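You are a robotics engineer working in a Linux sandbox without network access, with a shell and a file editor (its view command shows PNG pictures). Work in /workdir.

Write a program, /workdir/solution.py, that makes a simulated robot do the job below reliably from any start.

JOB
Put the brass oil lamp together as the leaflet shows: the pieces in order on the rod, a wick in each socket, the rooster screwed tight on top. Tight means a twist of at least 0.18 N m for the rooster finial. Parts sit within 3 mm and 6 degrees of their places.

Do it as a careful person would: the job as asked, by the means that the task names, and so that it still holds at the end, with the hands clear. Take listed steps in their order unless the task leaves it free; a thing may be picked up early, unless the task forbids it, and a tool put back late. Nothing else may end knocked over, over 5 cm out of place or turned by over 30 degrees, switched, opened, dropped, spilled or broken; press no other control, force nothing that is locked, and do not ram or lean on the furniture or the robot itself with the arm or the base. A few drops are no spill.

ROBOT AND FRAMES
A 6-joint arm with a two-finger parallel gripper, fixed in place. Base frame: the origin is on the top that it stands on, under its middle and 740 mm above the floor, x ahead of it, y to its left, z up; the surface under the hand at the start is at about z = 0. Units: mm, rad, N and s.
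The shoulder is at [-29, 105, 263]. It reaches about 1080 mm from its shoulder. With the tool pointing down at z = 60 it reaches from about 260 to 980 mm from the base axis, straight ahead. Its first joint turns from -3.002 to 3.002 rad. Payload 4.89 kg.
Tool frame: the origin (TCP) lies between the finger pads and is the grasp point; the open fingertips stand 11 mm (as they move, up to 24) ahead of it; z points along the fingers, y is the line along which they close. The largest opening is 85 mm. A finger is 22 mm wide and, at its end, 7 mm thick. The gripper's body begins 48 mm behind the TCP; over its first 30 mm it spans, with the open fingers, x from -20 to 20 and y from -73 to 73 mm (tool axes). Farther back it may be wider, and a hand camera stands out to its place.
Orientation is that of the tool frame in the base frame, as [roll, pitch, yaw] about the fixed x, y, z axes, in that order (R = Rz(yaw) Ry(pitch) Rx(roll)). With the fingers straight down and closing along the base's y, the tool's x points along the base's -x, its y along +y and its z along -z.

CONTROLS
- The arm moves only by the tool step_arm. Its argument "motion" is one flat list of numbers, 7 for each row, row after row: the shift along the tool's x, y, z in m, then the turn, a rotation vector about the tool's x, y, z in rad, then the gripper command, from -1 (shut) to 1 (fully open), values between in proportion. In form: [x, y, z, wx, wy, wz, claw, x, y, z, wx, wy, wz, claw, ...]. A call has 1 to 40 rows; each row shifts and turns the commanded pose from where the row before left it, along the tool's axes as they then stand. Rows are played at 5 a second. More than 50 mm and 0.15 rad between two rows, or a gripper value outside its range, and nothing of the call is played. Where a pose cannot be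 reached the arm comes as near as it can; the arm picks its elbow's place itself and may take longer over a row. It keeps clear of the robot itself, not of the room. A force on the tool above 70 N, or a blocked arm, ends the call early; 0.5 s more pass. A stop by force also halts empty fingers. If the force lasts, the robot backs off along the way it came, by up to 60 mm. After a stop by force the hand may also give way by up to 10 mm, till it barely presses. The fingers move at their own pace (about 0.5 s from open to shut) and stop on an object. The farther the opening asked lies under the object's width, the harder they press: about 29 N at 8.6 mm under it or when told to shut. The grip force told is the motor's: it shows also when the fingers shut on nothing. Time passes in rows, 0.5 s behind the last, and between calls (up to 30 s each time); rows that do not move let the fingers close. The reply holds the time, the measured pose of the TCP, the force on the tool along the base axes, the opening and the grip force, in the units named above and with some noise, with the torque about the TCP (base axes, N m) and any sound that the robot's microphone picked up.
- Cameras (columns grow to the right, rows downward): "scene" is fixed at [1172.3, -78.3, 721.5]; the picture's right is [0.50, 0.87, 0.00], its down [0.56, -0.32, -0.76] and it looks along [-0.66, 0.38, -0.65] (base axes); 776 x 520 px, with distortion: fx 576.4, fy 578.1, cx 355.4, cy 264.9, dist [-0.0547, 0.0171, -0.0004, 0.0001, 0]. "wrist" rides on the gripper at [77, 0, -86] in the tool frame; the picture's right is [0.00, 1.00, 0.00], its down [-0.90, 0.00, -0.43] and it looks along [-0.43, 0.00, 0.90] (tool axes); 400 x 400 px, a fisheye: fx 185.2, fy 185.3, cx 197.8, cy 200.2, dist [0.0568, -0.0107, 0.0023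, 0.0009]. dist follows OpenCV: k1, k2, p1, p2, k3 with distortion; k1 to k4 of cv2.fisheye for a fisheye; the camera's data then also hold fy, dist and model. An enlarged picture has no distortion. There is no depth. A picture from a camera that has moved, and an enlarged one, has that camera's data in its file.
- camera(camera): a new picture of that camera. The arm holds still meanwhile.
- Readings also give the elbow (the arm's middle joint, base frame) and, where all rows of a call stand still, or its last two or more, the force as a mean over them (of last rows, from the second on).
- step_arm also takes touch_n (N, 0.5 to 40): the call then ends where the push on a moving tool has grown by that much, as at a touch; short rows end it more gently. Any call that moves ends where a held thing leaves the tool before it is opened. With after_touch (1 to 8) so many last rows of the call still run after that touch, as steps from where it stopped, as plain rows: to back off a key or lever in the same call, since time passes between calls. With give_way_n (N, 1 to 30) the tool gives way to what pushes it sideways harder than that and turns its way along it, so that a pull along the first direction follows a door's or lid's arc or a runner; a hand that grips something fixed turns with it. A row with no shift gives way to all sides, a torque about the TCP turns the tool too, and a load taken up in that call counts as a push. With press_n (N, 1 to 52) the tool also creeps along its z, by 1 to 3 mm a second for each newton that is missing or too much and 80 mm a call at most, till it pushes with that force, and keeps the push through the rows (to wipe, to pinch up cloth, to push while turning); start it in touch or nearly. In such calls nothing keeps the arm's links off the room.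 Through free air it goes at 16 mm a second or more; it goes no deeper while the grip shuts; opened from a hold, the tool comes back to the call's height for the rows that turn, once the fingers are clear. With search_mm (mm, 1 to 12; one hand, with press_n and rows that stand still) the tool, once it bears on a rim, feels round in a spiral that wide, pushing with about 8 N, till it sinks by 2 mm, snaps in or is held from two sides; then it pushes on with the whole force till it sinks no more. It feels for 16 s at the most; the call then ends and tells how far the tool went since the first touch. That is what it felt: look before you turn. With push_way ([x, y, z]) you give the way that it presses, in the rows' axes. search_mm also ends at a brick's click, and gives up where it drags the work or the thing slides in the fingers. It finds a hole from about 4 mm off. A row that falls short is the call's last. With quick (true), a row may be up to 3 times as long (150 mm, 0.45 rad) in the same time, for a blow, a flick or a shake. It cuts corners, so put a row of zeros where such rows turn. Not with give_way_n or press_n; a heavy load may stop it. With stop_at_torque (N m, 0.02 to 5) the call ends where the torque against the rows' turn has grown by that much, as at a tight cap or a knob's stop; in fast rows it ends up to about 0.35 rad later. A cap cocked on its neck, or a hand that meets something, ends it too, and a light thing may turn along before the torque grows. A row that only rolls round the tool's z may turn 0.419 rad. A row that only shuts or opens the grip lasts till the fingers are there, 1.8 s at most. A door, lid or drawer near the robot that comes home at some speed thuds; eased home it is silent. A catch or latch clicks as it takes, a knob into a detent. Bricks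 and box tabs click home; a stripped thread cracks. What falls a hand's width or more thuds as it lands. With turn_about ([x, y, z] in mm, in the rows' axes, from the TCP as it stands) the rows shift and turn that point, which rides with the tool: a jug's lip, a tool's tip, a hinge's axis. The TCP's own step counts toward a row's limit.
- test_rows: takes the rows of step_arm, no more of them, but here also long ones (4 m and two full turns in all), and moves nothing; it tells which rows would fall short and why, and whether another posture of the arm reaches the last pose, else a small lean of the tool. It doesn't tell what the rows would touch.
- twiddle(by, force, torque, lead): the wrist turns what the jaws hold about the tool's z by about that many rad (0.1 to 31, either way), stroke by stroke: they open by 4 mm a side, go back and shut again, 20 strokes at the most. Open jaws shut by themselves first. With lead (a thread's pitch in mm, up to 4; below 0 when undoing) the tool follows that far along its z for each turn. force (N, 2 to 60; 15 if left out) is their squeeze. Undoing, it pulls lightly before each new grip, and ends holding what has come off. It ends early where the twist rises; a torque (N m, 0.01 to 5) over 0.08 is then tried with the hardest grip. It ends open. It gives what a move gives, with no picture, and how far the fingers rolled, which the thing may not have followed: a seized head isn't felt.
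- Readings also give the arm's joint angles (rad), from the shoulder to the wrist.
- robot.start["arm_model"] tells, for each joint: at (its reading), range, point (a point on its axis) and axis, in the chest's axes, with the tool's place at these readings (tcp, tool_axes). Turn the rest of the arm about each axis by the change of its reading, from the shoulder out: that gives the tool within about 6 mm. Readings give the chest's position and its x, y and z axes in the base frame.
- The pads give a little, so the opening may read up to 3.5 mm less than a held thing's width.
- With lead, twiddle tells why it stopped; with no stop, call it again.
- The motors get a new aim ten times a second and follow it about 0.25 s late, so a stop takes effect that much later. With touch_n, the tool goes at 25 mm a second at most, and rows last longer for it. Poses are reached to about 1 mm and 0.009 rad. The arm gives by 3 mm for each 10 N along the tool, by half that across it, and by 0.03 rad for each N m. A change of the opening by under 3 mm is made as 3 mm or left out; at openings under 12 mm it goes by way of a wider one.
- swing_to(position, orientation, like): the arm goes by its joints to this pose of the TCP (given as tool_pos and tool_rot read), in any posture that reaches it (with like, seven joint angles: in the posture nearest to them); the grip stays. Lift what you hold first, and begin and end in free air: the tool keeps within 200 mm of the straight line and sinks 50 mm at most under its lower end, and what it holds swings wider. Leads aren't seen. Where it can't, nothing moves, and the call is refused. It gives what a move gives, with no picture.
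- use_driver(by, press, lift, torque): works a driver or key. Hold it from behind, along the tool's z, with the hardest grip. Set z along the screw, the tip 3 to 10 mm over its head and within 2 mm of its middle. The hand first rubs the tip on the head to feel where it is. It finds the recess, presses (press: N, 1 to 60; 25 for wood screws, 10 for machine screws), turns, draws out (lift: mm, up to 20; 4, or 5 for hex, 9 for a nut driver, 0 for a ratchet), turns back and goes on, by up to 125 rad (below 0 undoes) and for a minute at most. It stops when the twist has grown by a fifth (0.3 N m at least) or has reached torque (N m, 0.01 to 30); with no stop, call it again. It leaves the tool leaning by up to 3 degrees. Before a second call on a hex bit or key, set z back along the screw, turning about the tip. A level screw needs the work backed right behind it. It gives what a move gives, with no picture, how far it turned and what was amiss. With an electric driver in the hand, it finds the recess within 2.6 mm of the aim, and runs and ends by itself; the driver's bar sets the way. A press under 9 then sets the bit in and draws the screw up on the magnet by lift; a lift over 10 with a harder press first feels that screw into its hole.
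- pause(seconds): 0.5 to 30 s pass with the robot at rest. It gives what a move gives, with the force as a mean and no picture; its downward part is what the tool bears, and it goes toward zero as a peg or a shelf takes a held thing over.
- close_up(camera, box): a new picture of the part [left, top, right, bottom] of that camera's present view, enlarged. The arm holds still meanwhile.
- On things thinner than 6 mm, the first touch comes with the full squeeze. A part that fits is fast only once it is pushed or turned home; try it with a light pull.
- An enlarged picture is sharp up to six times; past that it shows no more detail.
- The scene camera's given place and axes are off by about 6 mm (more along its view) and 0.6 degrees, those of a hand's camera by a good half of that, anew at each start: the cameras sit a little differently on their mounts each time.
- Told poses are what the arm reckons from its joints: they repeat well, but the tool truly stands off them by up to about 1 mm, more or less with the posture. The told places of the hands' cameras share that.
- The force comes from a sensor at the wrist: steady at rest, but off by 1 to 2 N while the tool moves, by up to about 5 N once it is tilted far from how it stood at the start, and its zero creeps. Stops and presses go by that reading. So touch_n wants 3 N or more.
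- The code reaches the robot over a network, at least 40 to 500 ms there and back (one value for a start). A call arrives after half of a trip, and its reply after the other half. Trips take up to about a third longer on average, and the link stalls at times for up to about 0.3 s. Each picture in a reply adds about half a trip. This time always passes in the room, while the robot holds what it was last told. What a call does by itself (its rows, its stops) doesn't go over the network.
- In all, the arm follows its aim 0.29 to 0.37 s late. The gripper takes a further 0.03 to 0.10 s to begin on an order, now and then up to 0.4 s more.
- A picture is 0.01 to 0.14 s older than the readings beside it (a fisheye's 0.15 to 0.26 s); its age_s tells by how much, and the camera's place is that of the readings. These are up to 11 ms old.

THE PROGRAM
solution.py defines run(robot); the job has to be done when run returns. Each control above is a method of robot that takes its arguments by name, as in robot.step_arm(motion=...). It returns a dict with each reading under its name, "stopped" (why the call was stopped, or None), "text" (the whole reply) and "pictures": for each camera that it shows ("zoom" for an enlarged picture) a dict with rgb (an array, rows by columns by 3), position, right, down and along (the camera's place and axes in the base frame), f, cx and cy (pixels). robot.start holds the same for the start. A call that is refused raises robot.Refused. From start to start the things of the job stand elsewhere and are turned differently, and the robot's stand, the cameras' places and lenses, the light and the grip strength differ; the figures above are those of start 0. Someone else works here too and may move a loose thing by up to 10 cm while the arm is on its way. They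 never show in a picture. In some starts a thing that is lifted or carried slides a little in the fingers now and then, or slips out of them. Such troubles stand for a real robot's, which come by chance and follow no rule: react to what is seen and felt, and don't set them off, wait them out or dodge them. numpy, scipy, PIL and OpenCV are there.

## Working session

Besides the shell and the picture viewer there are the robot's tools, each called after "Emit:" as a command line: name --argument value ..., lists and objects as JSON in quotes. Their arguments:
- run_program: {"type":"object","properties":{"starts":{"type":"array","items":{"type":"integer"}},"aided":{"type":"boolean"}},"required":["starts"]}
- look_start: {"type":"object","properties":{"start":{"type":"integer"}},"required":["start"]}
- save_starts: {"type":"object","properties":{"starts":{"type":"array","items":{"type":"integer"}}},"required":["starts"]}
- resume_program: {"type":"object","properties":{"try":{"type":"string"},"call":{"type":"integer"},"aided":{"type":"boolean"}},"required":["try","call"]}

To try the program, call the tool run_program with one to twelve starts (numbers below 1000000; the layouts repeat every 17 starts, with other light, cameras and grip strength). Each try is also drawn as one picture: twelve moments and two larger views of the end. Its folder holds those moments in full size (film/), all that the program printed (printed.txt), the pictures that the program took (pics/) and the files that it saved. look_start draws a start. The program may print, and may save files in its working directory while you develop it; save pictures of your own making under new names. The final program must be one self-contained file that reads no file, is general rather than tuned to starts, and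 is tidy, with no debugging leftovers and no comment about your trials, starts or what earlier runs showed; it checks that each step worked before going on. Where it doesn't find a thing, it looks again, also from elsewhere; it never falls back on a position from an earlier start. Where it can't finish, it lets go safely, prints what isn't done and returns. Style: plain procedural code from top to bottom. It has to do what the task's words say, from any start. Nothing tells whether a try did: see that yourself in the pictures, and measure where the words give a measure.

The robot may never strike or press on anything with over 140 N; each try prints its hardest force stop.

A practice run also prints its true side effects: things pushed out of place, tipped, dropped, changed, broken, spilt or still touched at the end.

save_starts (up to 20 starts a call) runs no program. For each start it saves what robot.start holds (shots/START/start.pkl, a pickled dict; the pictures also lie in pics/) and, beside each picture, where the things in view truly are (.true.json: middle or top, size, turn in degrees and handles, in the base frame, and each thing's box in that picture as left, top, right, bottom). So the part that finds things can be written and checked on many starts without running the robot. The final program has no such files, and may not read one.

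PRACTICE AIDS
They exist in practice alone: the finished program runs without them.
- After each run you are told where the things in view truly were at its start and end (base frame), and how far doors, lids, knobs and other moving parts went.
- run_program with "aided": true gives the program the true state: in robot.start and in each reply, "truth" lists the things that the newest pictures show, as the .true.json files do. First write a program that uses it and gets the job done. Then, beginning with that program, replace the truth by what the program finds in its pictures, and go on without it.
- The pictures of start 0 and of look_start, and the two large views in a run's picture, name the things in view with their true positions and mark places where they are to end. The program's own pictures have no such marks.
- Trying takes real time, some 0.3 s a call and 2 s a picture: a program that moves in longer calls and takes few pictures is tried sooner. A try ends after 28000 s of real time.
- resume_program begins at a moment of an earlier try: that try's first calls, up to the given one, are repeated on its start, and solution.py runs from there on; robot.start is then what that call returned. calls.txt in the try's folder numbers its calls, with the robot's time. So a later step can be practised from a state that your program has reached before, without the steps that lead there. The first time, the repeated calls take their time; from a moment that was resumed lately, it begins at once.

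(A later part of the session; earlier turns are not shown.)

View /workdir/v/a.png

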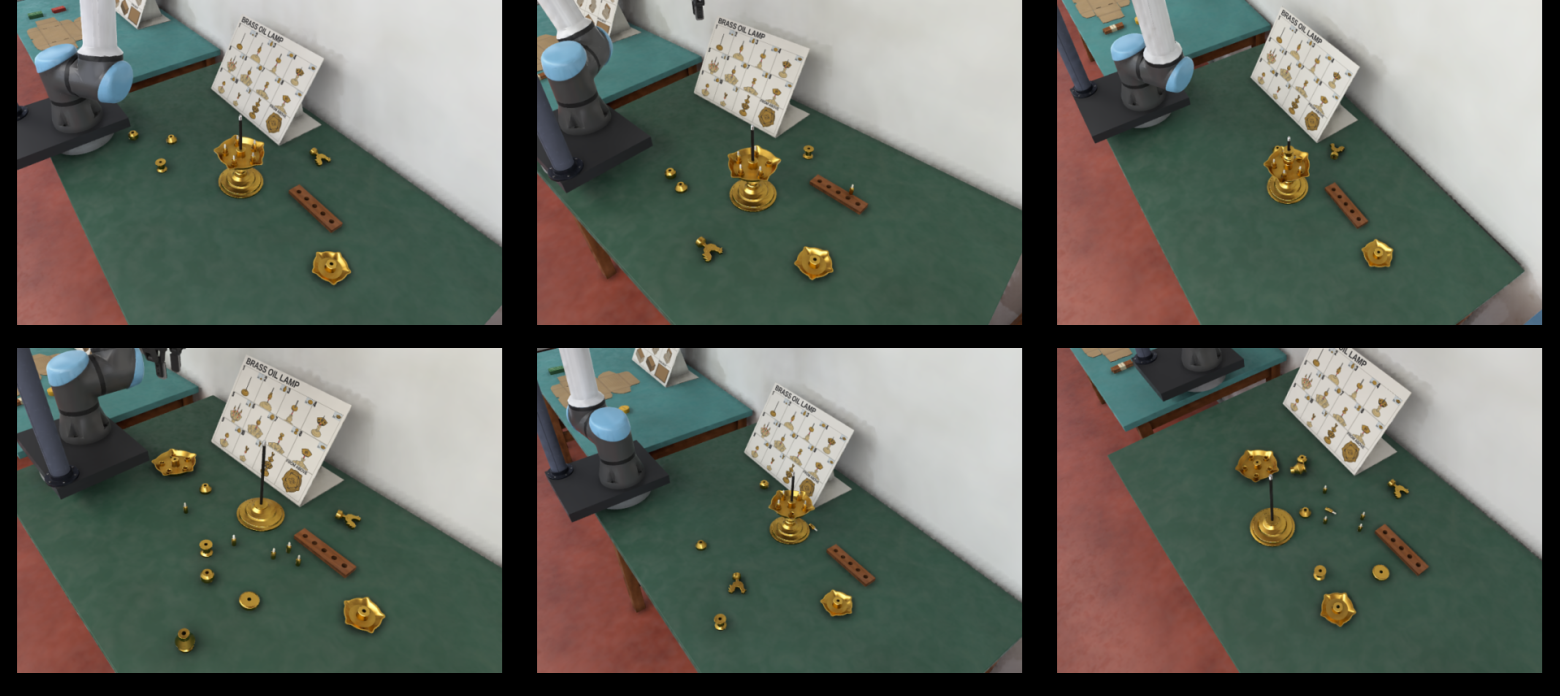

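```bash
cd /workdir && wc -l src/*.py && ls runs | tail -15
```

```text
   57 src/a_head.py
   98 src/b_geom.py
  120 src/c_shapes.py
  100 src/d_cam.py
  128 src/e_fit.py
  226 src/f_move.py
  264 src/g_look.py
  353 src/h_pick.py
  326 src/i_build.py
  112 src/j_screw.py
   92 src/z_run.py
 1876 total
037_start30010
037_start30011
038_start30011
039_start3009
039_start3010
039_start3011
039_start3012
039_start3013
039_start3014
039_start3015
039_start3016
039_start3017
039_start3018
039_start3019
039_start3020
```

```bash
cd /workdir && cat src/a_head.py src/b_geom.py src/c_shapes.py src/d_cam.py
```

```text
"""Assemble the brass oil lamp: pieces on the rod, wicks in the sockets, rooster screwed on top.

Lengths are in mm and angles in rad.  A pose of the hand is [x, y, z, azimuth, tilt]: the fingers
close along a level line, the hand camera lies toward the azimuth, and a positive tilt leans the
hand that way.  A shape is a list of convex point sets in the frame of its thing.
"""
from types import SimpleNamespace

import cv2
import numpy as np
from scipy.spatial.transform import Rotation

UP = np.array([0.0, 0.0, 1.0])
FIFTH = 2 * np.pi / 5

# The arm and its stand.
BASE_AXIS = np.array([60.0, 0.0])
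SHOULDER_HEIGHT, UPPER_ARM, FOREARM, SIDE_OFFSET, WRIST_LINK, HAND_LENGTH = 263, 425, 392, 134, 100, 242
JOINT_LOW = np.array([-2.9, -1.55, 0.16, -1.0, 0.35, -2.98])
JOINT_HIGH = np.array([2.1, 1.85, 2.78, 4.2, 2.79, 2.98])
STAND = [(x, y, 55, 105) for x in (-95, 10, 115) for y in (-185, -115, -45, 25, 95)]
STAND += [(60, 0, 80, 330), (-85, -175, 45, 1500)]
FULL_OPENING = 85.0
SHUT = 0.0
TOUCH = 5.0                                  # N of push that end a careful move
HOVER = 12.0                                 # gap between a held piece and the rod's tip while looking
RISES = (120, 70, 35, 16, 0)                 # heights over a grip by which the hand comes down
BACK_OFF = 45.0                              # way that the opened fingers draw back along their length
LEAN, LOW_TILT = 0.73, -1.01                 # tilts of the hand that takes a lying thing and that stands it up
BENT_ELBOW = 0.8                             # bend that leaves the arm some reach to spare
FETCH_TILTS = 0.04 * np.arange(-19, 19)
FOOT_SHIFT = 40.0                            # how far the foot is slid aside where it is in the way
DRAG = 90.0                                  # how far a piece is slid where the hand cannot take it
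FORK, WIDE = 15.0, 72.0                      # openings that turn the rooster loosely, and that turn round it
TIGHT, FIRM = 0.3, 0.23                      # N m of twist that are aimed at, and that do if it rises no more
AZIMUTHS = np.arange(36) * 2 * np.pi / 36
DISH_YAWS = np.arange(6) * FIFTH / 6

# The map of the wall and the leaflet: half its width, and its cells.
MAP_SPAN, MAP_CELL = 1400, 10
LEAFLET_HEIGHT, LEAFLET_LEAN = 270.0, 0.43
TABLE_HUES = np.array([-0.28, -0.145])       # of the green table in white light

job = SimpleNamespace()


class Trouble(Exception):
    """A step did not work; the text says what was seen or felt."""


class Dropped(Trouble):
    """What the fingers held has left them."""


MISHAPS = (Trouble, ValueError, IndexError, cv2.error)       # the last three: a picture that shows nothing to work on


# ---------------------------------------------------------------- geometry

def wrap(angle, period=2 * np.pi):
    return (angle + period / 2) % period - period / 2


def heading(azimuth):
    return np.stack([np.cos(azimuth), np.sin(azimuth), 0.0 * azimuth], -1)


def azimuth_of(vector):
    return np.arctan2(vector[..., 1], vector[..., 0])


def turned(rotation_vector):
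    return Rotation.from_rotvec(rotation_vector).as_matrix()


def tool_axes(pose):
    """The tool's axes, as columns, for one pose or many."""
    level, tilt = heading(pose[..., 3]), pose[..., 4:5]
    x = level * np.cos(tilt) - UP * np.sin(tilt)
    z = -level * np.sin(tilt) - UP * np.cos(tilt)
    return np.stack([x, np.cross(z, x), z], -1)


def shifted(pose, shift):
    return np.r_[pose[:3] + shift, pose[3:]]


def fingertip_reach(opening):
    """How far the fingertips stand ahead of the TCP."""
    return np.sqrt(57.0 ** 2 - (opening / 2 - 6.4) ** 2) - 33.0


def pad_corner(opening, side=1):
    """The middle between the pads' front corners on the camera's side (1) or the other (-1)."""
    return np.array([10.5 * side, 0.0, fingertip_reach(opening) - 0.5])


def pose_with(tool_point, place, azimuth, tilt):
    """The pose that brings a point of the tool frame to a place."""
    pose = np.r_[place, azimuth, tilt]
    return shifted(pose, -tool_axes(pose) @ tool_point)


def solve_arm(poses):
    """Joint angles for the poses, and each link's ends, radius and number of covering balls."""
    axes = tool_axes(poses)
    x, z = axes[:, :, 0], axes[:, :, 2]
    wrist = poses[:, :3] - HAND_LENGTH * z
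    out = wrist[:, :2] - BASE_AXIS
    q1 = azimuth_of(out) - np.arcsin(np.minimum(SIDE_OFFSET / np.linalg.norm(out, axis=1), 1))
    ahead = heading(q1)
    side = np.cross(UP, ahead)
    link = np.cross(z, side)
    link /= np.linalg.norm(link, axis=1)[:, None]
    base = np.r_[BASE_AXIS, SHOULDER_HEIGHT]
    knuckle = wrist - WRIST_LINK * link
    far, high = ((knuckle - base) * ahead).sum(1), knuckle[:, 2] - SHOULDER_HEIGHT
    bend = (far ** 2 + high ** 2 - UPPER_ARM ** 2 - FOREARM ** 2) / (2 * UPPER_ARM * FOREARM)
    q3 = np.arccos(np.clip(bend, -1, 1))
    q2 = np.arctan2(far, high) - np.arctan2(FOREARM * np.sin(q3), UPPER_ARM + FOREARM * np.cos(q3))
    q4 = q2 + q3 + np.arctan2(link[:, 2], (link * ahead).sum(1))
    q5 = np.arccos((z * side).sum(1))
    q6 = np.arctan2(-(x * np.cross(z, link)).sum(1), -(x * link).sum(1))
    elbow = base + UPPER_ARM * (ahead * np.sin(q2)[:, None] + UP * np.cos(q2)[:, None])
    links = [(elbow + 8 * side, knuckle - (SIDE_OFFSET - 8) * side, 68, 11), (knuckle - 150 * side, knuckle, 44, 6),
             (knuckle - 20 * link, wrist, 44, 5), (wrist - 20 * z, wrist + 95 * z, 46, 4),
             ((base + elbow) / 2 + SIDE_OFFSET * side, elbow + SIDE_OFFSET * side, 80, 5)]
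    return np.stack([q1, q2, q3, q4, q5, q6], 1), links


def hand_balls(opening):
    """Balls [x, y, z, radius] in the tool frame that cover the hand; the first 16 are the fingers."""
    half, tip = opening / 2, fingertip_reach(opening)
    balls = [(x, s * (half + 7), tip - back, 7.5) for s in (-1, 1) for x in (-5, 5) for back in (6, 16, 27, 38)]
    for share in np.linspace(0, 1, 4):
        y = (half + 17) * (1 - share) + (44 + half / 3) * share
        balls += [(0, s * y, (tip - 48) * (1 - share) - 78 * share, 19) for s in (-1, 1)]
    balls += [(0, y, -70, 25) for y in (-20, 20)] + [(0, 0, -118, 45)]
    balls += [(-40, y, z, 18) for y in (-8, 8) for z in (-96, -112)] + [(81, 0, -97, 21), (54, 0, -115, 14)]
    return np.array(balls, float)


def robot_balls(poses, opening, load):
    """Middles and radii of balls that cover hand, load and arm, and the joint angles."""
    joints, links = solve_arm(poses)
    hand = np.vstack([hand_balls(opening), load])
    middles = [poses[:, None, :3] + np.einsum('nij,mj->nmi', tool_axes(poses), hand[:, :3])]
    radii = [hand[:, 3]]
    for first, last, radius, count in links:
        share = np.linspace(0, 1, count)[None, :, None]
        middles.append(first[:, None] * (1 - share) + last[:, None] * share)
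        radii.append(np.full(count, radius))
    return np.hstack(middles), np.concatenate(radii), joints


# ---------------------------------------------------------------- the lamp's parts

def ring(radius, height, count=48):
    return radius * heading(np.arange(count) * 2 * np.pi / count) + height * UP


def lathe(*profiles):
    """One convex part for each list of (radius, height)."""
    return [np.vstack([ring(*point) for point in profile]) for profile in profiles]


def five_times(points):
    return [points @ turned(k * FIFTH * UP).T for k in range(5)]


def make_kind(name, solid, lines=(), period=0.0, grip=None, tilts=(0.66, 0.75), leans=(), lying_grip=None):
    """A kind of thing: its shape, the lines on its top, and the turn after which it looks the same (0 if round).

    grip is the width that the fingers take when it stands, and the height of the pads' low corners.
    tilts are those of the hand then; a strong tilt lets the rod pass beside the hand.
    leans are the angles of its axis from the upright at which it can lie.
    lying_grip is the width that they take then, and the corners' place along its axis and under it.
    """
    points = np.vstack(solid)
    rests = [turned([-lean, 0, 0]) @ turned(flip * UP) for lean in (0, *leans)
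             for flip in ([0, np.pi] if lean and period else [0])]
    return SimpleNamespace(name=name, solid=solid, lines=list(lines), period=period, rests=rests, grip=grip,
                           tilts=tilts, lying_grip=lying_grip, points=points, height=points[:, 2].max(), seat=0.0)


def bead(name, profiles, **handling):
    top = profiles[-1][-1]
    return make_kind(name, lathe(*profiles), [ring(*top), ring(BORE, top[1])], **handling)


def dish(name, bowl, spout, height, sockets=()):
    spout = np.array(spout, float)
    solid = lathe(bowl, [(13, 3), (13, height - 1), (12, height)]) + five_times(np.vstack([spout, spout * [1, -1, 1]]))
    return make_kind(name, solid, [ring(12.1, height), ring(BORE, height), *sockets], FIFTH,
                     grip=(26, 6.7), leans=(0.2, 0.45))


def rooster_solid():
    """A round nut under flat plates: leg, body, neck, head, beak and tail."""
    plates = [[(-4, 16), (-4, 25), (2.5, 25), (3.6, 16)],
              [(-4, 24.7), (-13.2, 28.7), (-18, 37.9), (-1.2, 42.4),
               (5.9, 43.5), (14.5, 37.4), (10.6, 29.3), (2.5, 25)],
              [(-18, 37.9), (-18.1, 51.5), (-7.7, 47.8), (-1.2, 42.4)],
              [(-18.1, 51.5), (-20.7, 62.8), (-15.7, 65.9), (-11.1, 63.6), (-7.7, 47.8)],
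              [(-18.1, 52.5), (-25.5, 55.8), (-20, 58.6)],
              [(5.9, 43.5), (9.2, 54.5), (16.2, 60.2), (23.8, 58.7), (27.4, 51.6), (21.2, 34.7), (14.5, 37.4)]]
    body = [np.array([(x, y, z) for x, z in plate for y in (-4.9, 4.9)]) for plate in plates]
    return lathe([(12.1, 0), (13, 1.7), (13, 12.4), (7.3, 16.8)]) + body


def pad_lines(opening):
    """The edges of the finger pads that the hand camera sees, in the tool frame."""
    half, tip, lines = opening / 2, fingertip_reach(opening), []
    for side in (-1, 1):
        face = [(12.05, side * (half + y), tip - z) for y, z in ((1.57, 4.3), (6.6, 4.3), (6.6, 38.4), (1.57, 38.4))]
        edge = [(x, side * half, tip - z) for x, z in ((9.76, 1.06), (-9.76, 1.06), (-9.76, 35))]
        lines += [np.array(face), np.array(edge[:2]), np.array(edge[1:])]
    return lines


BORE, ROD_RADIUS, ROD_TOP = 4.5, 4.0, 239.0
SOCKET, SOCKET_TOP = np.array([42.7, 0.0, 3.0]), 13.0
FOOT = make_kind('lamp', lathe([(66, 0), (66, 5), (58.2, 12), (43.6, 19.4)], [(41, 21), (25.6, 27.2)],
                               [(25.6, 27.2), (16, 35)], [(19.2, 36.6), (19.2, 40)]), grip=(8, 45))
TALL_BALUSTER = bead('tall baluster', [[(17, 0), (17, 3.6), (13, 7.2)], [(13, 8.7), (21, 19.7), (11.6, 36)],
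                                       [(11.6, 36), (11.5, 48)]],
                     grip=(23, 37.2), leans=(1.37, 1.9), lying_grip=(42, 23, 12))
COLLAR = bead('flat collar', [[(19.6, 0), (23, 2.2), (23, 10.8), (19.3, 13)]],
              grip=(46, 2.4), leans=(1.57,), lying_grip=(46, 17, 14))
BALL = bead('ball bead', [[(11.2, 0), (16.1, 6), (17.1, 13), (16.1, 20), (11, 26)]],
            grip=(34, 3.7), leans=(1.57,), lying_grip=(34, 19, 13))
WAISTED_BALUSTER = bead('waisted baluster', [[(16, 0), (16, 3.7), (9.6, 8.5)], [(9.6, 8.5), (9.6, 23)],
                                             [(9.6, 23), (16, 28.3), (16, 32)]],
                        grip=(32, 2.4), leans=(1.57,), lying_grip=(32, 31, 10))
CONE = bead('cone bead', [[(18, 0), (18.1, 7.9), (9.5, 20)]],
            grip=(36, 2.4), tilts=(0.0, 0.15), leans=(2.19, 1.57, 3.14), lying_grip=(36, 14, 13))
LARGE_DISH = dish('large dish', [(50, 0), (64.7, 16.7), (63, 17.4)],
                  [(75.4, 0.9, 16.7), (73.7, 5.1, 16.8), (63.3, 15.2, 16.8), (49.8, 3.6, 0)], 27,
                  five_times(ring(8.6, SOCKET_TOP, 24) + SOCKET * [1, 1, 0]))
SMALL_DISH = dish('small dish', [(30.2, 0), (41.3, 11.9), (39.8, 12.4)],
                  [(48, 0.6, 11.9), (47, 3.3, 12), (40.6, 9.8, 12), (30, 2.3, 0)], 23)
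WICK = make_kind('wick', lathe([(4.9, 0), (6, 1.4), (6, 21.1), (3.5, 24.1)]), [ring(3.5, 24.1)],
                 grip=(12, 12.6), tilts=(0.35, 0.5, 0.66), leans=(1.57,), lying_grip=(12, 18, 4))
WICK_TIP = np.vstack([ring(1.0, WICK.height + rise, 6) for rise in (2.5, 4.5, 6.5, 8.5)])
ROOSTER = make_kind('rooster', rooster_solid(), period=2 * np.pi,
                    grip=(10, 24), tilts=(0.0,), leans=(1.73,), lying_grip=(26, 19.5, 7.7))
PIECES = [TALL_BALUSTER, COLLAR, LARGE_DISH, BALL, WAISTED_BALUSTER, SMALL_DISH, CONE]
KINDS = [*PIECES, WICK, ROOSTER]
for under, upon in zip([FOOT, *PIECES], [*PIECES, ROOSTER]):
    upon.seat = under.seat + under.height


def placed(parts, place, axes):
    return [place + part @ axes.T for part in parts]


def lamp_with(pieces):
    """The kind of the lamp with these pieces on its rod; the wicks count with the large dish."""
    solid = [part + piece.seat * UP for piece in [FOOT, *pieces] for part in piece.solid]
    if LARGE_DISH not in pieces:
        return make_kind('lamp', solid)
    return make_kind('lamp', solid + five_times(WICK.points + SOCKET + LARGE_DISH.seat * UP), period=FIFTH)


def make_thing(kind, place, axes, worth=1.0):
    """A thing where it was seen, how surely, and upright cylinders [x, y, radius, top] that cover it."""
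    parts = placed(kind.solid, place, axes)
    cylinders = [(*place[:2], ROD_RADIUS + 1, ROD_TOP + 1)] if kind.name == 'lamp' else []
    for part in parts:
        middle, radius = cv2.minEnclosingCircle(part[:, :2].astype(np.float32))
        cylinders.append((*middle, radius, part[:, 2].max() + (11 if kind is WICK else 0)))
    return SimpleNamespace(kind=kind, place=place, axes=axes, parts=parts, cylinders=cylinders,
                           middle=np.vstack(parts).mean(0), worth=worth)


# ---------------------------------------------------------------- cameras

def camera_axes(pic):
    return np.column_stack([pic['right'], pic['down'], pic['along']])


def project(pic, points):
    """Pixels of points of the base frame."""
    local = (points - pic['position']) @ camera_axes(pic)
    flat = local[..., :2] / np.maximum(local[..., 2:], 1.0)
    if 'dist' in pic:
        k, r = pic['dist'], np.linalg.norm(flat, axis=-1, keepdims=True) + 1e-9
        if pic['model'] == 'fisheye':
            t = np.arctan(r)
            flat = flat * t * (1 + k[0] * t ** 2 + k[1] * t ** 4 + k[2] * t ** 6 + k[3] * t ** 8) / r
        else:
            r = np.minimum(r, 1.2)
            flat = flat * (1 + k[0] * r ** 2 + k[1] * r ** 4)
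    return flat * [pic['f'], pic.get('fy', pic['f'])] + [pic['cx'], pic['cy']]


def on_plane(pic, pixels, height):
    """Where the rays through pixels of a scene picture or a close-up meet a level plane."""
    flat = (pixels - np.array([pic['cx'], pic['cy']])) / [pic['f'], pic.get('fy', pic['f'])]
    if 'dist' in pic:
        square = (flat ** 2).sum(-1, keepdims=True)
        flat = flat / (1 + pic['dist'][0] * square + pic['dist'][1] * square ** 2)
    ray = flat[..., :1] * pic['right'] + flat[..., 1:] * pic['down'] + pic['along']
    return pic['position'] + ray * (height - pic['position'][2]) / np.minimum(ray[..., 2:], -0.02)


def pixels_per_mm(pic, point):
    return pic['f'] / max((point - pic['position']) @ pic['along'], 40)


def in_picture(pic, pixels, border=0):
    size = np.array(pic['rgb'].shape[1::-1])
    return ((pixels >= border) & (pixels <= size - 1 - border)).all(-1)


def hues(rgb):
    """Red and blue against green, on a log scale: these do not change with the brightness."""
    level = np.log(np.maximum(rgb, 0) + 8)
    return level[..., 0] - level[..., 1], level[..., 2] - level[..., 1]


def disc(radius):
    return cv2.getStructuringElement(cv2.MORPH_ELLIPSE, (2 * int(radius) + 1,) * 2)


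def balanced(rgb, camera):
    """The picture without the colour cast that the table has shown in this camera so far."""
    red, blue = hues(cv2.blur(rgb, (7, 7)))
    green = (red < -0.13) & (blue < -0.03) & (blue > -0.35) & (red - blue > -0.33)
    if green.mean() > 0.03:
        job.table_hues[camera].append([np.median(red[green]), np.median(blue[green])])
    red_gain, blue_gain = np.exp(TABLE_HUES - np.median(job.table_hues[camera] or [TABLE_HUES], 0))
    return rgb * np.float32([red_gain, 1, blue_gain])


def prepared(pic, camera):
    """The picture, with its camera's corrected data and with masks.

    These tell what is brass, bare work table, pale wall or leaflet, and the wood of the wick rack.
    """
    rgb = balanced(pic['rgb'].astype(np.float32), camera)
    soft = cv2.GaussianBlur(rgb, (0, 0), 1.0)
    red, blue = hues(soft)
    brass = (blue < -0.38) & (blue + 1.2 * red < -0.05)
    lens = wrist_lens() if camera == 'wrist' else {key: job.scene_turn @ pic[key] for key in ('right', 'down', 'along')}
    return dict(pic, **lens, camera=camera, smooth=cv2.GaussianBlur(rgb, (0, 0), 0.6), brass=brass,
                bare=(red < -0.06) & (blue < (0.1 if camera == 'wrist' else -0.07)) & ~brass,
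                pale=(abs(red - 0.03) < 0.11) & (abs(blue + 0.03) < 0.14) & (soft.sum(2) > 180),
                wood=(red > 0.3) & (blue < -0.2) & ~brass)


def wrist_lens():
    """The hand camera's data where the hand is now."""
    axes = job.axes @ job.wrist_axes
    return dict(position=job.place + job.axes @ job.wrist_place, right=axes[:, 0], down=axes[:, 1], along=axes[:, 2])


def close_up(camera, points, spare=0.0):
    """An enlarged picture that takes in the points, with some mm to spare around them."""
    lens = dict(job.wrist, **wrist_lens()) if camera == 'wrist' else job.scene
    size = np.array(lens['rgb'].shape[1::-1])
    pixels = project(lens, points)
    low, high = pixels.min(0), pixels.max(0)
    rim = spare * lens['f'] / np.linalg.norm(points.mean(0) - lens['position'])
    half = size * np.clip((((high - low) / 2 + rim) / size).max(), 1 / 12, 0.25)
    middle = np.clip((low + high) / 2, half, size - half)
    box = [int(round(v)) for v in (*(middle - half), *(middle + half))]
    pic = job.robot.close_up(camera=camera, box=box)['pictures']['zoom']
    if camera == 'wrist':
        job.axes = Rotation.from_matrix(camera_axes(pic) @ job.told_axes.T).as_matrix()
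        job.place = pic['position'] - job.axes @ job.told_place
    job.view = prepared(pic, camera)
    return job.view
```

```bash
cd /workdir && cat src/e_fit.py src/f_move.py
```

```text
# ---------------------------------------------------------------- fitting shapes to pictures

def silhouette(pic, parts):
    mask = np.zeros(pic['rgb'].shape[:2], np.uint8)
    for part in parts:
        pixels = np.clip(project(pic, part), -4000, 4000)
        cv2.fillConvexPoly(mask, cv2.convexHull(np.round(pixels * 16).astype(np.int32)), 1, shift=4)
    return mask


def sample(image, pixels):
    """The image's values at a table of pixels."""
    return cv2.remap(image, pixels.astype(np.float32), None, cv2.INTER_LINEAR, borderMode=cv2.BORDER_REPLICATE)


def share_of(colour, points):
    """The share of the points at which the last close-up shows a colour."""
    return sample(job.view[colour].astype(np.uint8), project(job.view, points)[None]).mean()


def trace(pic, loop):
    """Evenly spaced points on a closed line, and its normals in the picture."""
    pixels = project(pic, loop)
    edges = np.roll(pixels, -1, 0) - pixels
    lengths = np.linalg.norm(edges, axis=1) + 1e-9
    ends = np.cumsum(lengths)
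    spots = np.arange(ends[-1] % 3 / 2, ends[-1], max(3, ends[-1] / 400))
    k = np.searchsorted(ends, spots)
    rest = ((ends[k] - spots) / lengths[k])[:, None]
    return loop[k] * rest + np.roll(loop, -1, 0)[k] * (1 - rest), edges[k, ::-1] * [1, -1] / lengths[k, None]


def outline(pic, parts):
    """Points on the outline of the parts as the picture sees them, and its outward normals."""
    hulls = [part[cv2.convexHull(project(pic, part).astype(np.float32), returnPoints=False)[:, 0]] for part in parts]
    points, normals = (np.vstack(column) for column in zip(*(trace(pic, hull) for hull in hulls)))
    free = sample(silhouette(pic, parts), (project(pic, points) + 1.6 * normals)[None])[0] == 0
    return points[free], normals[free]


def find_edges(image, pixels, normals, reach, brass):
    """How far along each normal the best edge lies, and how clear it is, from 0 to 1."""
    steps = np.arange(-reach - 2, reach + 2.1, 0.5)
    along = normals[:, ::-1] * [1, -1]
    lines = pixels[:, None] + steps[None, :, None] * normals[:, None]
    colours = sum(sample(image, lines + side * along[:, None]) for side in (-1, 0, 1)) / 3
    change = np.linalg.norm(colours[:, 5:-3] - colours[:, 3:-5], axis=2)
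    contrast = change / (change + 0.06 * colours[:, 4:-4].sum(2) + 3)
    score = contrast * np.exp(-0.4 * (steps[4:-4] / reach) ** 2)
    if brass:
        warmth = np.minimum(np.subtract(*hues(colours)), 0.55)
        score *= 0.2 + 0.8 * np.clip((warmth[:, :-8] - warmth[:, 8:]) / 0.27, 0, 1)
    peak = (change[:, 1:-1] >= change[:, 2:]) & (change[:, 1:-1] >= change[:, :-2])
    score = score[:, 1:-1] * peak
    rows, best = np.arange(len(pixels)), score.argmax(1)
    before, at, after = (change[rows, best + k] for k in range(3))
    between = 0.25 * (before - after) / np.minimum(before - 2 * at + after, -1e-6)
    return steps[5:-5][best] + np.clip(between, -0.25, 0.25), np.clip(score[rows, best] / 0.3, 0, 1)


def visible_edges(pic, kind, place, axes):
    """The edges of a thing that the picture can show: points, normals, and whether brass ends there."""
    edges = [(*outline(pic, placed(kind.solid, place, axes)), True)] if kind.solid else []
    eye = axes.T @ (pic['position'] - place)
    lines = [line for line in kind.lines if not kind.solid or eye[2] - line[0, 2] > 0.1 * np.linalg.norm(eye)]
    edges += [(*trace(pic, line), False) for line in placed(lines, place, axes)]
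    inside = [in_picture(pic, project(pic, points), 3) for points, _, _ in edges]
    return [(points[k], normals[k], brass) for (points, normals, brass), k in zip(edges, inside) if k.any()]


def freedom_of(shifts=(), turns=()):
    return np.array([np.r_[shift, 0, 0, 0] for shift in shifts] + [np.r_[0, 0, 0, turn] for turn in turns])


def fit(pic, kind, place, axes, freedom, slack=3.0):
    """Move a shape onto the edges in a picture, which lie up to slack mm off at first.

    Each row of freedom is a shift and a turn in the base frame by which the thing may well be off.
    Gives the place, the axes, and the share of the shape's edges that then lie on a clear edge.
    """
    image = pic['smooth']
    start_place, start_axes, amounts, share = place, axes, np.zeros(len(freedom)), 0.0
    for reach in np.round(np.geomspace(max(slack * pixels_per_mm(pic, place), 3), 1.6, 6)):
        slopes, offsets, weights = [], [], []
        for points, normals, brass in visible_edges(pic, kind, place, axes):
            pixels = project(pic, points)
            offset, weight = find_edges(image, pixels, normals, reach, brass)
            moves = freedom[:, None, :3] + np.cross(freedom[:, None, 3:], points - place)
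            slopes.append(((project(pic, points + 0.01 * moves) - pixels) * normals).sum(2).T / 0.01)
            offsets.append(offset)
            weights.append(weight)
        if not slopes:
            return place, axes, 0.0
        slope, offset, weight = np.vstack(slopes), np.concatenate(offsets), np.concatenate(weights)
        step = np.zeros(len(freedom))
        for scale in (reach, reach / 2, reach / 4, reach / 4):
            trust = 0.3 * weight / (1 + ((offset - slope @ step) / max(scale, 1)) ** 2) ** 2
            normal = slope.T @ (slope * trust[:, None]) + np.eye(len(freedom))
            step = np.linalg.solve(normal, slope.T @ (trust * offset) - amounts)
        amounts += step
        change = amounts @ freedom
        place, axes = start_place + change[:3], turned(change[3:]) @ start_axes
        share = np.mean((np.abs(offset - slope @ step) < 1.0) * np.clip(2 * weight - 0.2, 0, 1))
    return place, axes, share


def match(pic, evidence, kind, place, axes, span):
    """Slide a shape's silhouette by up to span over evidence that is 1 on brass and -1 off it.

    Gives how well it then agrees, in square mm and as a share of its size, and its place.
    """
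    parts = placed(kind.solid, place, axes)
    points = np.vstack(parts)
    middle, pixels = points.mean(0), project(pic, points)
    scale = pixels_per_mm(pic, middle)
    rim, pad = int(3 * scale) + 1, int(span * scale) + 1
    corner = np.floor(pixels.min(0)) - rim
    size = np.minimum(np.ceil(pixels.max(0) - corner) + rim, 1200).astype(int)
    canvas = dict(pic, cx=pic['cx'] - corner[0], cy=pic['cy'] - corner[1], rgb=np.empty((size[1], size[0], 0)))
    inside = silhouette(canvas, parts).astype(np.float32)
    template = 1.6 * inside - 0.6 * cv2.dilate(inside, disc(rim))
    shift = np.array([[1, 0, pad - corner[0]], [0, 1, pad - corner[1]]])
    window = cv2.warpAffine(evidence, shift, tuple(size + 2 * pad), flags=cv2.INTER_NEAREST)
    _, best, _, spot = cv2.minMaxLoc(cv2.matchTemplate(window, template, cv2.TM_CCORR))
    moved = on_plane(pic, project(pic, middle) + spot - pad, middle[2]) - middle
    return best / scale ** 2, best / np.abs(template).sum(), place + moved


# ---------------------------------------------------------------- planning

def obstacles(ignore=None):
    """Upright cylinders [x, y, radius, top] round all that stands in the hand's way."""
    return STAND + job.rack + [cylinder for thing in job.things if thing is not ignore for cylinder in thing.cylinders]


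def load_balls():
    """Balls in the tool frame that cover what the hand holds."""
    if job.held is None:
        return np.empty((0, 4))
    points = np.vstack(job.held.parts)
    points = points[np.unique(np.round(points / 18), axis=0, return_index=True)[1]]
    return np.column_stack([points, np.full(len(points), 4.0)])


def gaps(poses, opening, cylinders):
    """For each pose, the gaps of the robot's balls to things, wall and table; very negative out of reach."""
    middles, radii, joints = robot_balls(poses, opening, load_balls())
    to_things = np.full(middles.shape[:2], 500.0)
    for x, y, radius, top in cylinders:
        across, over = np.hypot(middles[..., 0] - x, middles[..., 1] - y) - radius, middles[..., 2] - top
        gap = np.where((across > 0) & (over > 0), np.hypot(across, over), np.maximum(across, over))
        to_things = np.minimum(to_things, gap)
    to_table = (middles[..., 2] - radii)[:, 16:len(hand_balls(opening))] + 8
    reached = ((joints > JOINT_LOW) & (joints < JOINT_HIGH)).all(1)
    return np.where(reached[:, None], np.hstack([to_things - radii, wall_gap(middles) - radii, to_table]), -500.0)


def wall_gap(points):
    """How far points keep from the wall, and from the leaflet that leans toward it."""
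    cell = np.clip((points[..., :2] + MAP_SPAN) / MAP_CELL, 0, len(job.wall_gap) - 1).astype(int)
    out, height = points @ job.wall_normal, points[..., 2]
    to_face = (out - job.leaflet_front) * np.cos(LEAFLET_LEAN) + height * np.sin(LEAFLET_LEAN)
    beside, over = job.wall_gap[cell[..., 0], cell[..., 1]], np.maximum(to_face, height - LEAFLET_HEIGHT)
    both = (beside > 0) & (over > 0) & (out < job.leaflet_front)
    return np.minimum(np.where(both, np.hypot(beside, over), np.maximum(beside, over)), out - job.wall_front) - 15


def merits(options, opening, cylinders):
    """For each list of poses, the room that it leaves, less a little for an awkward turn or a strong tilt."""
    options = np.array(options)
    if job.held:
        drawn_back = options[:, [-1, -1]]
        drawn_back[..., :3] += np.outer([0, 60], UP) - BACK_OFF * tool_axes(drawn_back)[..., 2]
        options = np.hstack([options, drawn_back])
    room = gaps(options.reshape(-1, 5), opening, cylinders).min(1).reshape(options.shape[:2]).min(1)
    awkward = np.abs(wrap(options[:, 0, 3] - azimuth_of(BASE_AXIS - options[:, 0, :2])))
    awkward += 15 * (np.abs(options[:, 0, 4]) - np.abs(options[:, 0, 4]).min())
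    merit = np.minimum(room, 20) + np.clip(room - 20, 0, 40) / 10 + 12 - awkward
    for pose in job.failed_grips:
        offsets = options[:, -1] - pose
        merit[(np.linalg.norm(offsets[:, :3], axis=1) < 25) & (np.abs(wrap(offsets[:, 3])) < 0.6) & (merit > 0)] /= 3
    return np.where(room > 0, merit, room)


def choose(options, opening, cylinders, purpose):
    """The best of several lists of poses."""
    merit = merits(options, opening, cylinders)
    if merit.max() < -4:
        raise Trouble(f'the hand has no room to {purpose}')
    return np.array(options[merit.argmax()])


def to_polar(pose):
    """Distance and bearing from the first joint's axis, height, the wrist's turn and the tilt."""
    out = pose[:2] - BASE_AXIS
    bearing, first_joint = azimuth_of(out), solve_arm(pose[None])[0][0, 0]
    turn = wrap(pose[3] - first_joint - np.pi) + wrap(first_joint - bearing)
    return np.array([np.linalg.norm(out), bearing, pose[2], turn, pose[4]])


def sweep(corners):
    """Closely spaced poses along a way given by polar corners."""
    points = [corners[0][None]]
    for a, b in zip(corners, corners[1:]):
        step = b - a
        length = np.linalg.norm([step[0], max(a[0], b[0]) * step[1], step[2]])
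        count = int(np.ceil(max(length / 36, np.hypot(step[1] + step[3], step[4]) / 0.12) - 1e-6))
        points.append(np.linspace(a, b, 2 * count + 1)[1:])
    far, bearing, height, turn, tilt = np.vstack(points).T
    return np.column_stack([BASE_AXIS + far[:, None] * heading(bearing)[:, :2], height, bearing + np.pi + turn, tilt])


def ways_between(first, last):
    """Lists of polar corners: up, across and down, straight or by a detour, the shortest first."""
    chance = np.random.default_rng(0)
    ways = []
    for height in (100, 150, 210, 290, 350, 420):
        leave, arrive = first.copy(), last.copy()
        leave[2], arrive[2] = max(first[2], height), max(last[2], height)
        ways.append([first, leave, arrive, last])
        for detour in range(36):
            shares = np.sort(chance.choice([0, 0, 0.5, 1, 1], (1 + detour % 2, 5)), 0)
            vias = leave + (arrive - leave) * shares
            if detour > 8:
                vias[:, 0] = chance.choice([300, 380, 460, 560, 680, 800])
                vias[:, 1] += chance.normal(0, 0.15)
            ways.append([first, leave, *vias, arrive, last])
    return sorted(ways, key=lambda way: np.linalg.norm(np.diff(way, axis=0) * [1, 500, 1.3, 150, 150], axis=1).sum())


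def with_side_steps(ways):
    """The ways with a level step before they rise and after they sink, for where there is no room overhead."""
    chance = np.random.default_rng(0)
    for first, leave, *vias, arrive, last in 3 * ways:
        out, back = chance.normal(0, [40, 0.15, 0, 0.5, 0.15], (2, 5)) * chance.choice([0, 1, 1], (2, 1))
        yield [first, first + out, leave + out, *vias, arrive + back, last + back, last]


def find_way(start, goal, opening):
    """Poses along a short, low way that keeps clear of everything, or None."""
    cylinders = obstacles()
    start_gap, goal_gap = gaps(np.array([start, goal]), opening, cylinders)
    plain = ways_between(to_polar(start), to_polar(goal))
    for margin, side_steps in ((28, False), (14, False), (20, True), (6, False), (8, True)):
        for corners in with_side_steps(plain) if side_steps else plain:
            way = sweep(corners)
            from_start = np.linalg.norm(way[:, :2] - start[:2], axis=1, keepdims=True)
            to_goal = np.linalg.norm(way[:, :2] - goal[:2], axis=1, keepdims=True)
            wanted = np.minimum(margin, np.minimum(start_gap + 0.1 * from_start, goal_gap + 0.1 * to_goal) - 3)
            if all((gaps(way[k::4], opening, cylinders) >= wanted[k::4]).all() for k in range(min(4, len(way)))):
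                return way[2::2] if len(way) > 1 else way
    return None


# ---------------------------------------------------------------- moving

def note(reply):
    job.reply = reply
    job.place = np.array(reply['tool_pos'], float)
    job.axes = Rotation.from_euler('xyz', reply['tool_rot']).as_matrix()
    job.width = reply['gripper_width']
    job.force = np.array(reply.get('mean force', reply['contact_force']), float)


def pose_of(place, axes):
    azimuth = azimuth_of(axes[:, 1]) + np.pi / 2
    return np.r_[place, azimuth, np.arctan2(-axes[:, 2] @ heading(azimuth), -axes[2, 2])]


def here():
    """The pose that the hand is in."""
    return pose_of(job.place, job.axes)


def aimed():
    """The pose that the hand was last told to go to; the next row counts from it."""
    return pose_of(job.aim_place, job.aim_axes)


def send(poses, stops):
    """Make one call with a row for each pose, and keep track of the aim.  Tells whether it ran to its end."""
    place, axes, rows = job.aim_place, job.aim_axes, []
    for pose in poses:
        turn = Rotation.from_matrix(axes.T @ tool_axes(pose)).as_rotvec()
        rows += [*(axes.T @ (pose[:3] - place) / 1000), *turn, 2 * job.opening / FULL_OPENING - 1]
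        place, axes = pose[:3], tool_axes(pose)
    note(job.robot.step_arm(motion=[float(value) for value in rows], **stops))
    if "row's line" in (job.reply['stopped'] or ''):
        way = place - job.aim_place
        place, axes = place + way * ((job.place - place) @ way) / max(way @ way, 1.0), job.axes
    elif job.reply['stopped']:
        place, axes = job.place, job.axes
    astray = np.linalg.norm(job.place - place) > 12 or Rotation.from_matrix(job.axes.T @ axes).magnitude() > 0.06
    job.aim_place, job.aim_axes = (job.place, job.axes) if astray else (place, axes)
    return not (job.reply['stopped'] or astray)


def play(poses, opening=None, rest=2, **stops):
    """Run the hand through the poses and rest for some rows.  Tells whether it got to the last pose."""
    job.opening = job.opening if opening is None else opening
    poses = np.vstack([poses, np.tile(poses[-1], (rest, 1))])
    for first in range(0, len(poses), 40):
        arrived = send(poses[first:first + 40], stops)
        if job.held and job.width < job.held_width - 5:
            name, job.held = job.held.kind.name, None
            job.may_lie.add(name)
            raise Dropped(f'the {name} has slipped out of the fingers')
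        if not arrived:
            return False
    return True


def grip(opening):
    """Move the fingers while the arm holds still."""
    job.opening = min(opening, FULL_OPENING)
    note(job.robot.step_arm(motion=2 * ([0.0] * 6 + [float(2 * job.opening / FULL_OPENING - 1)])))


def slide(goal, opening=None, step=36.0, **stops):
    """Go straight to a pose."""
    way = goal - aimed()
    way[3] = wrap(way[3])
    count = int(max(np.linalg.norm(way[:3]) / step, np.linalg.norm(way[3:]) / 0.12)) + 1
    return play(np.linspace(aimed(), aimed() + way, count + 1)[1:], opening, **stops)


def move_by(shift, **how):
    return slide(shifted(aimed(), shift), **how)


def travel(goal, opening=None):
    """Go to a pose by a way that keeps clear."""
    width = max(job.width, job.opening if opening is None else opening)
    way = find_way(here(), goal, width)
    if way is None:
        raise Trouble('there is no free way for the arm')
    if not play(way, opening):
        raise Trouble(f"the arm did not get where it was sent ({job.reply['stopped']})")
    if np.linalg.norm(job.place - job.aim_place) > 3:
        job.aim_place = job.place


def settle(goal, point, way_in, opening=None, **stops):
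    """Come to a pose from a shift away, in stages that take out the arm's error at a point of the tool."""
    bias = np.zeros(5)
    for share in (1.0, 0.45, 0.15, 0.0):
        stage = shifted(goal, share * way_in)
        if not slide(stage + bias, opening, **stops):
            return None
        bias[4] += stage[4] - here()[4]
        bias[:3] += stage[:3] + tool_axes(stage) @ point - job.place - job.axes @ point
    return bias
```

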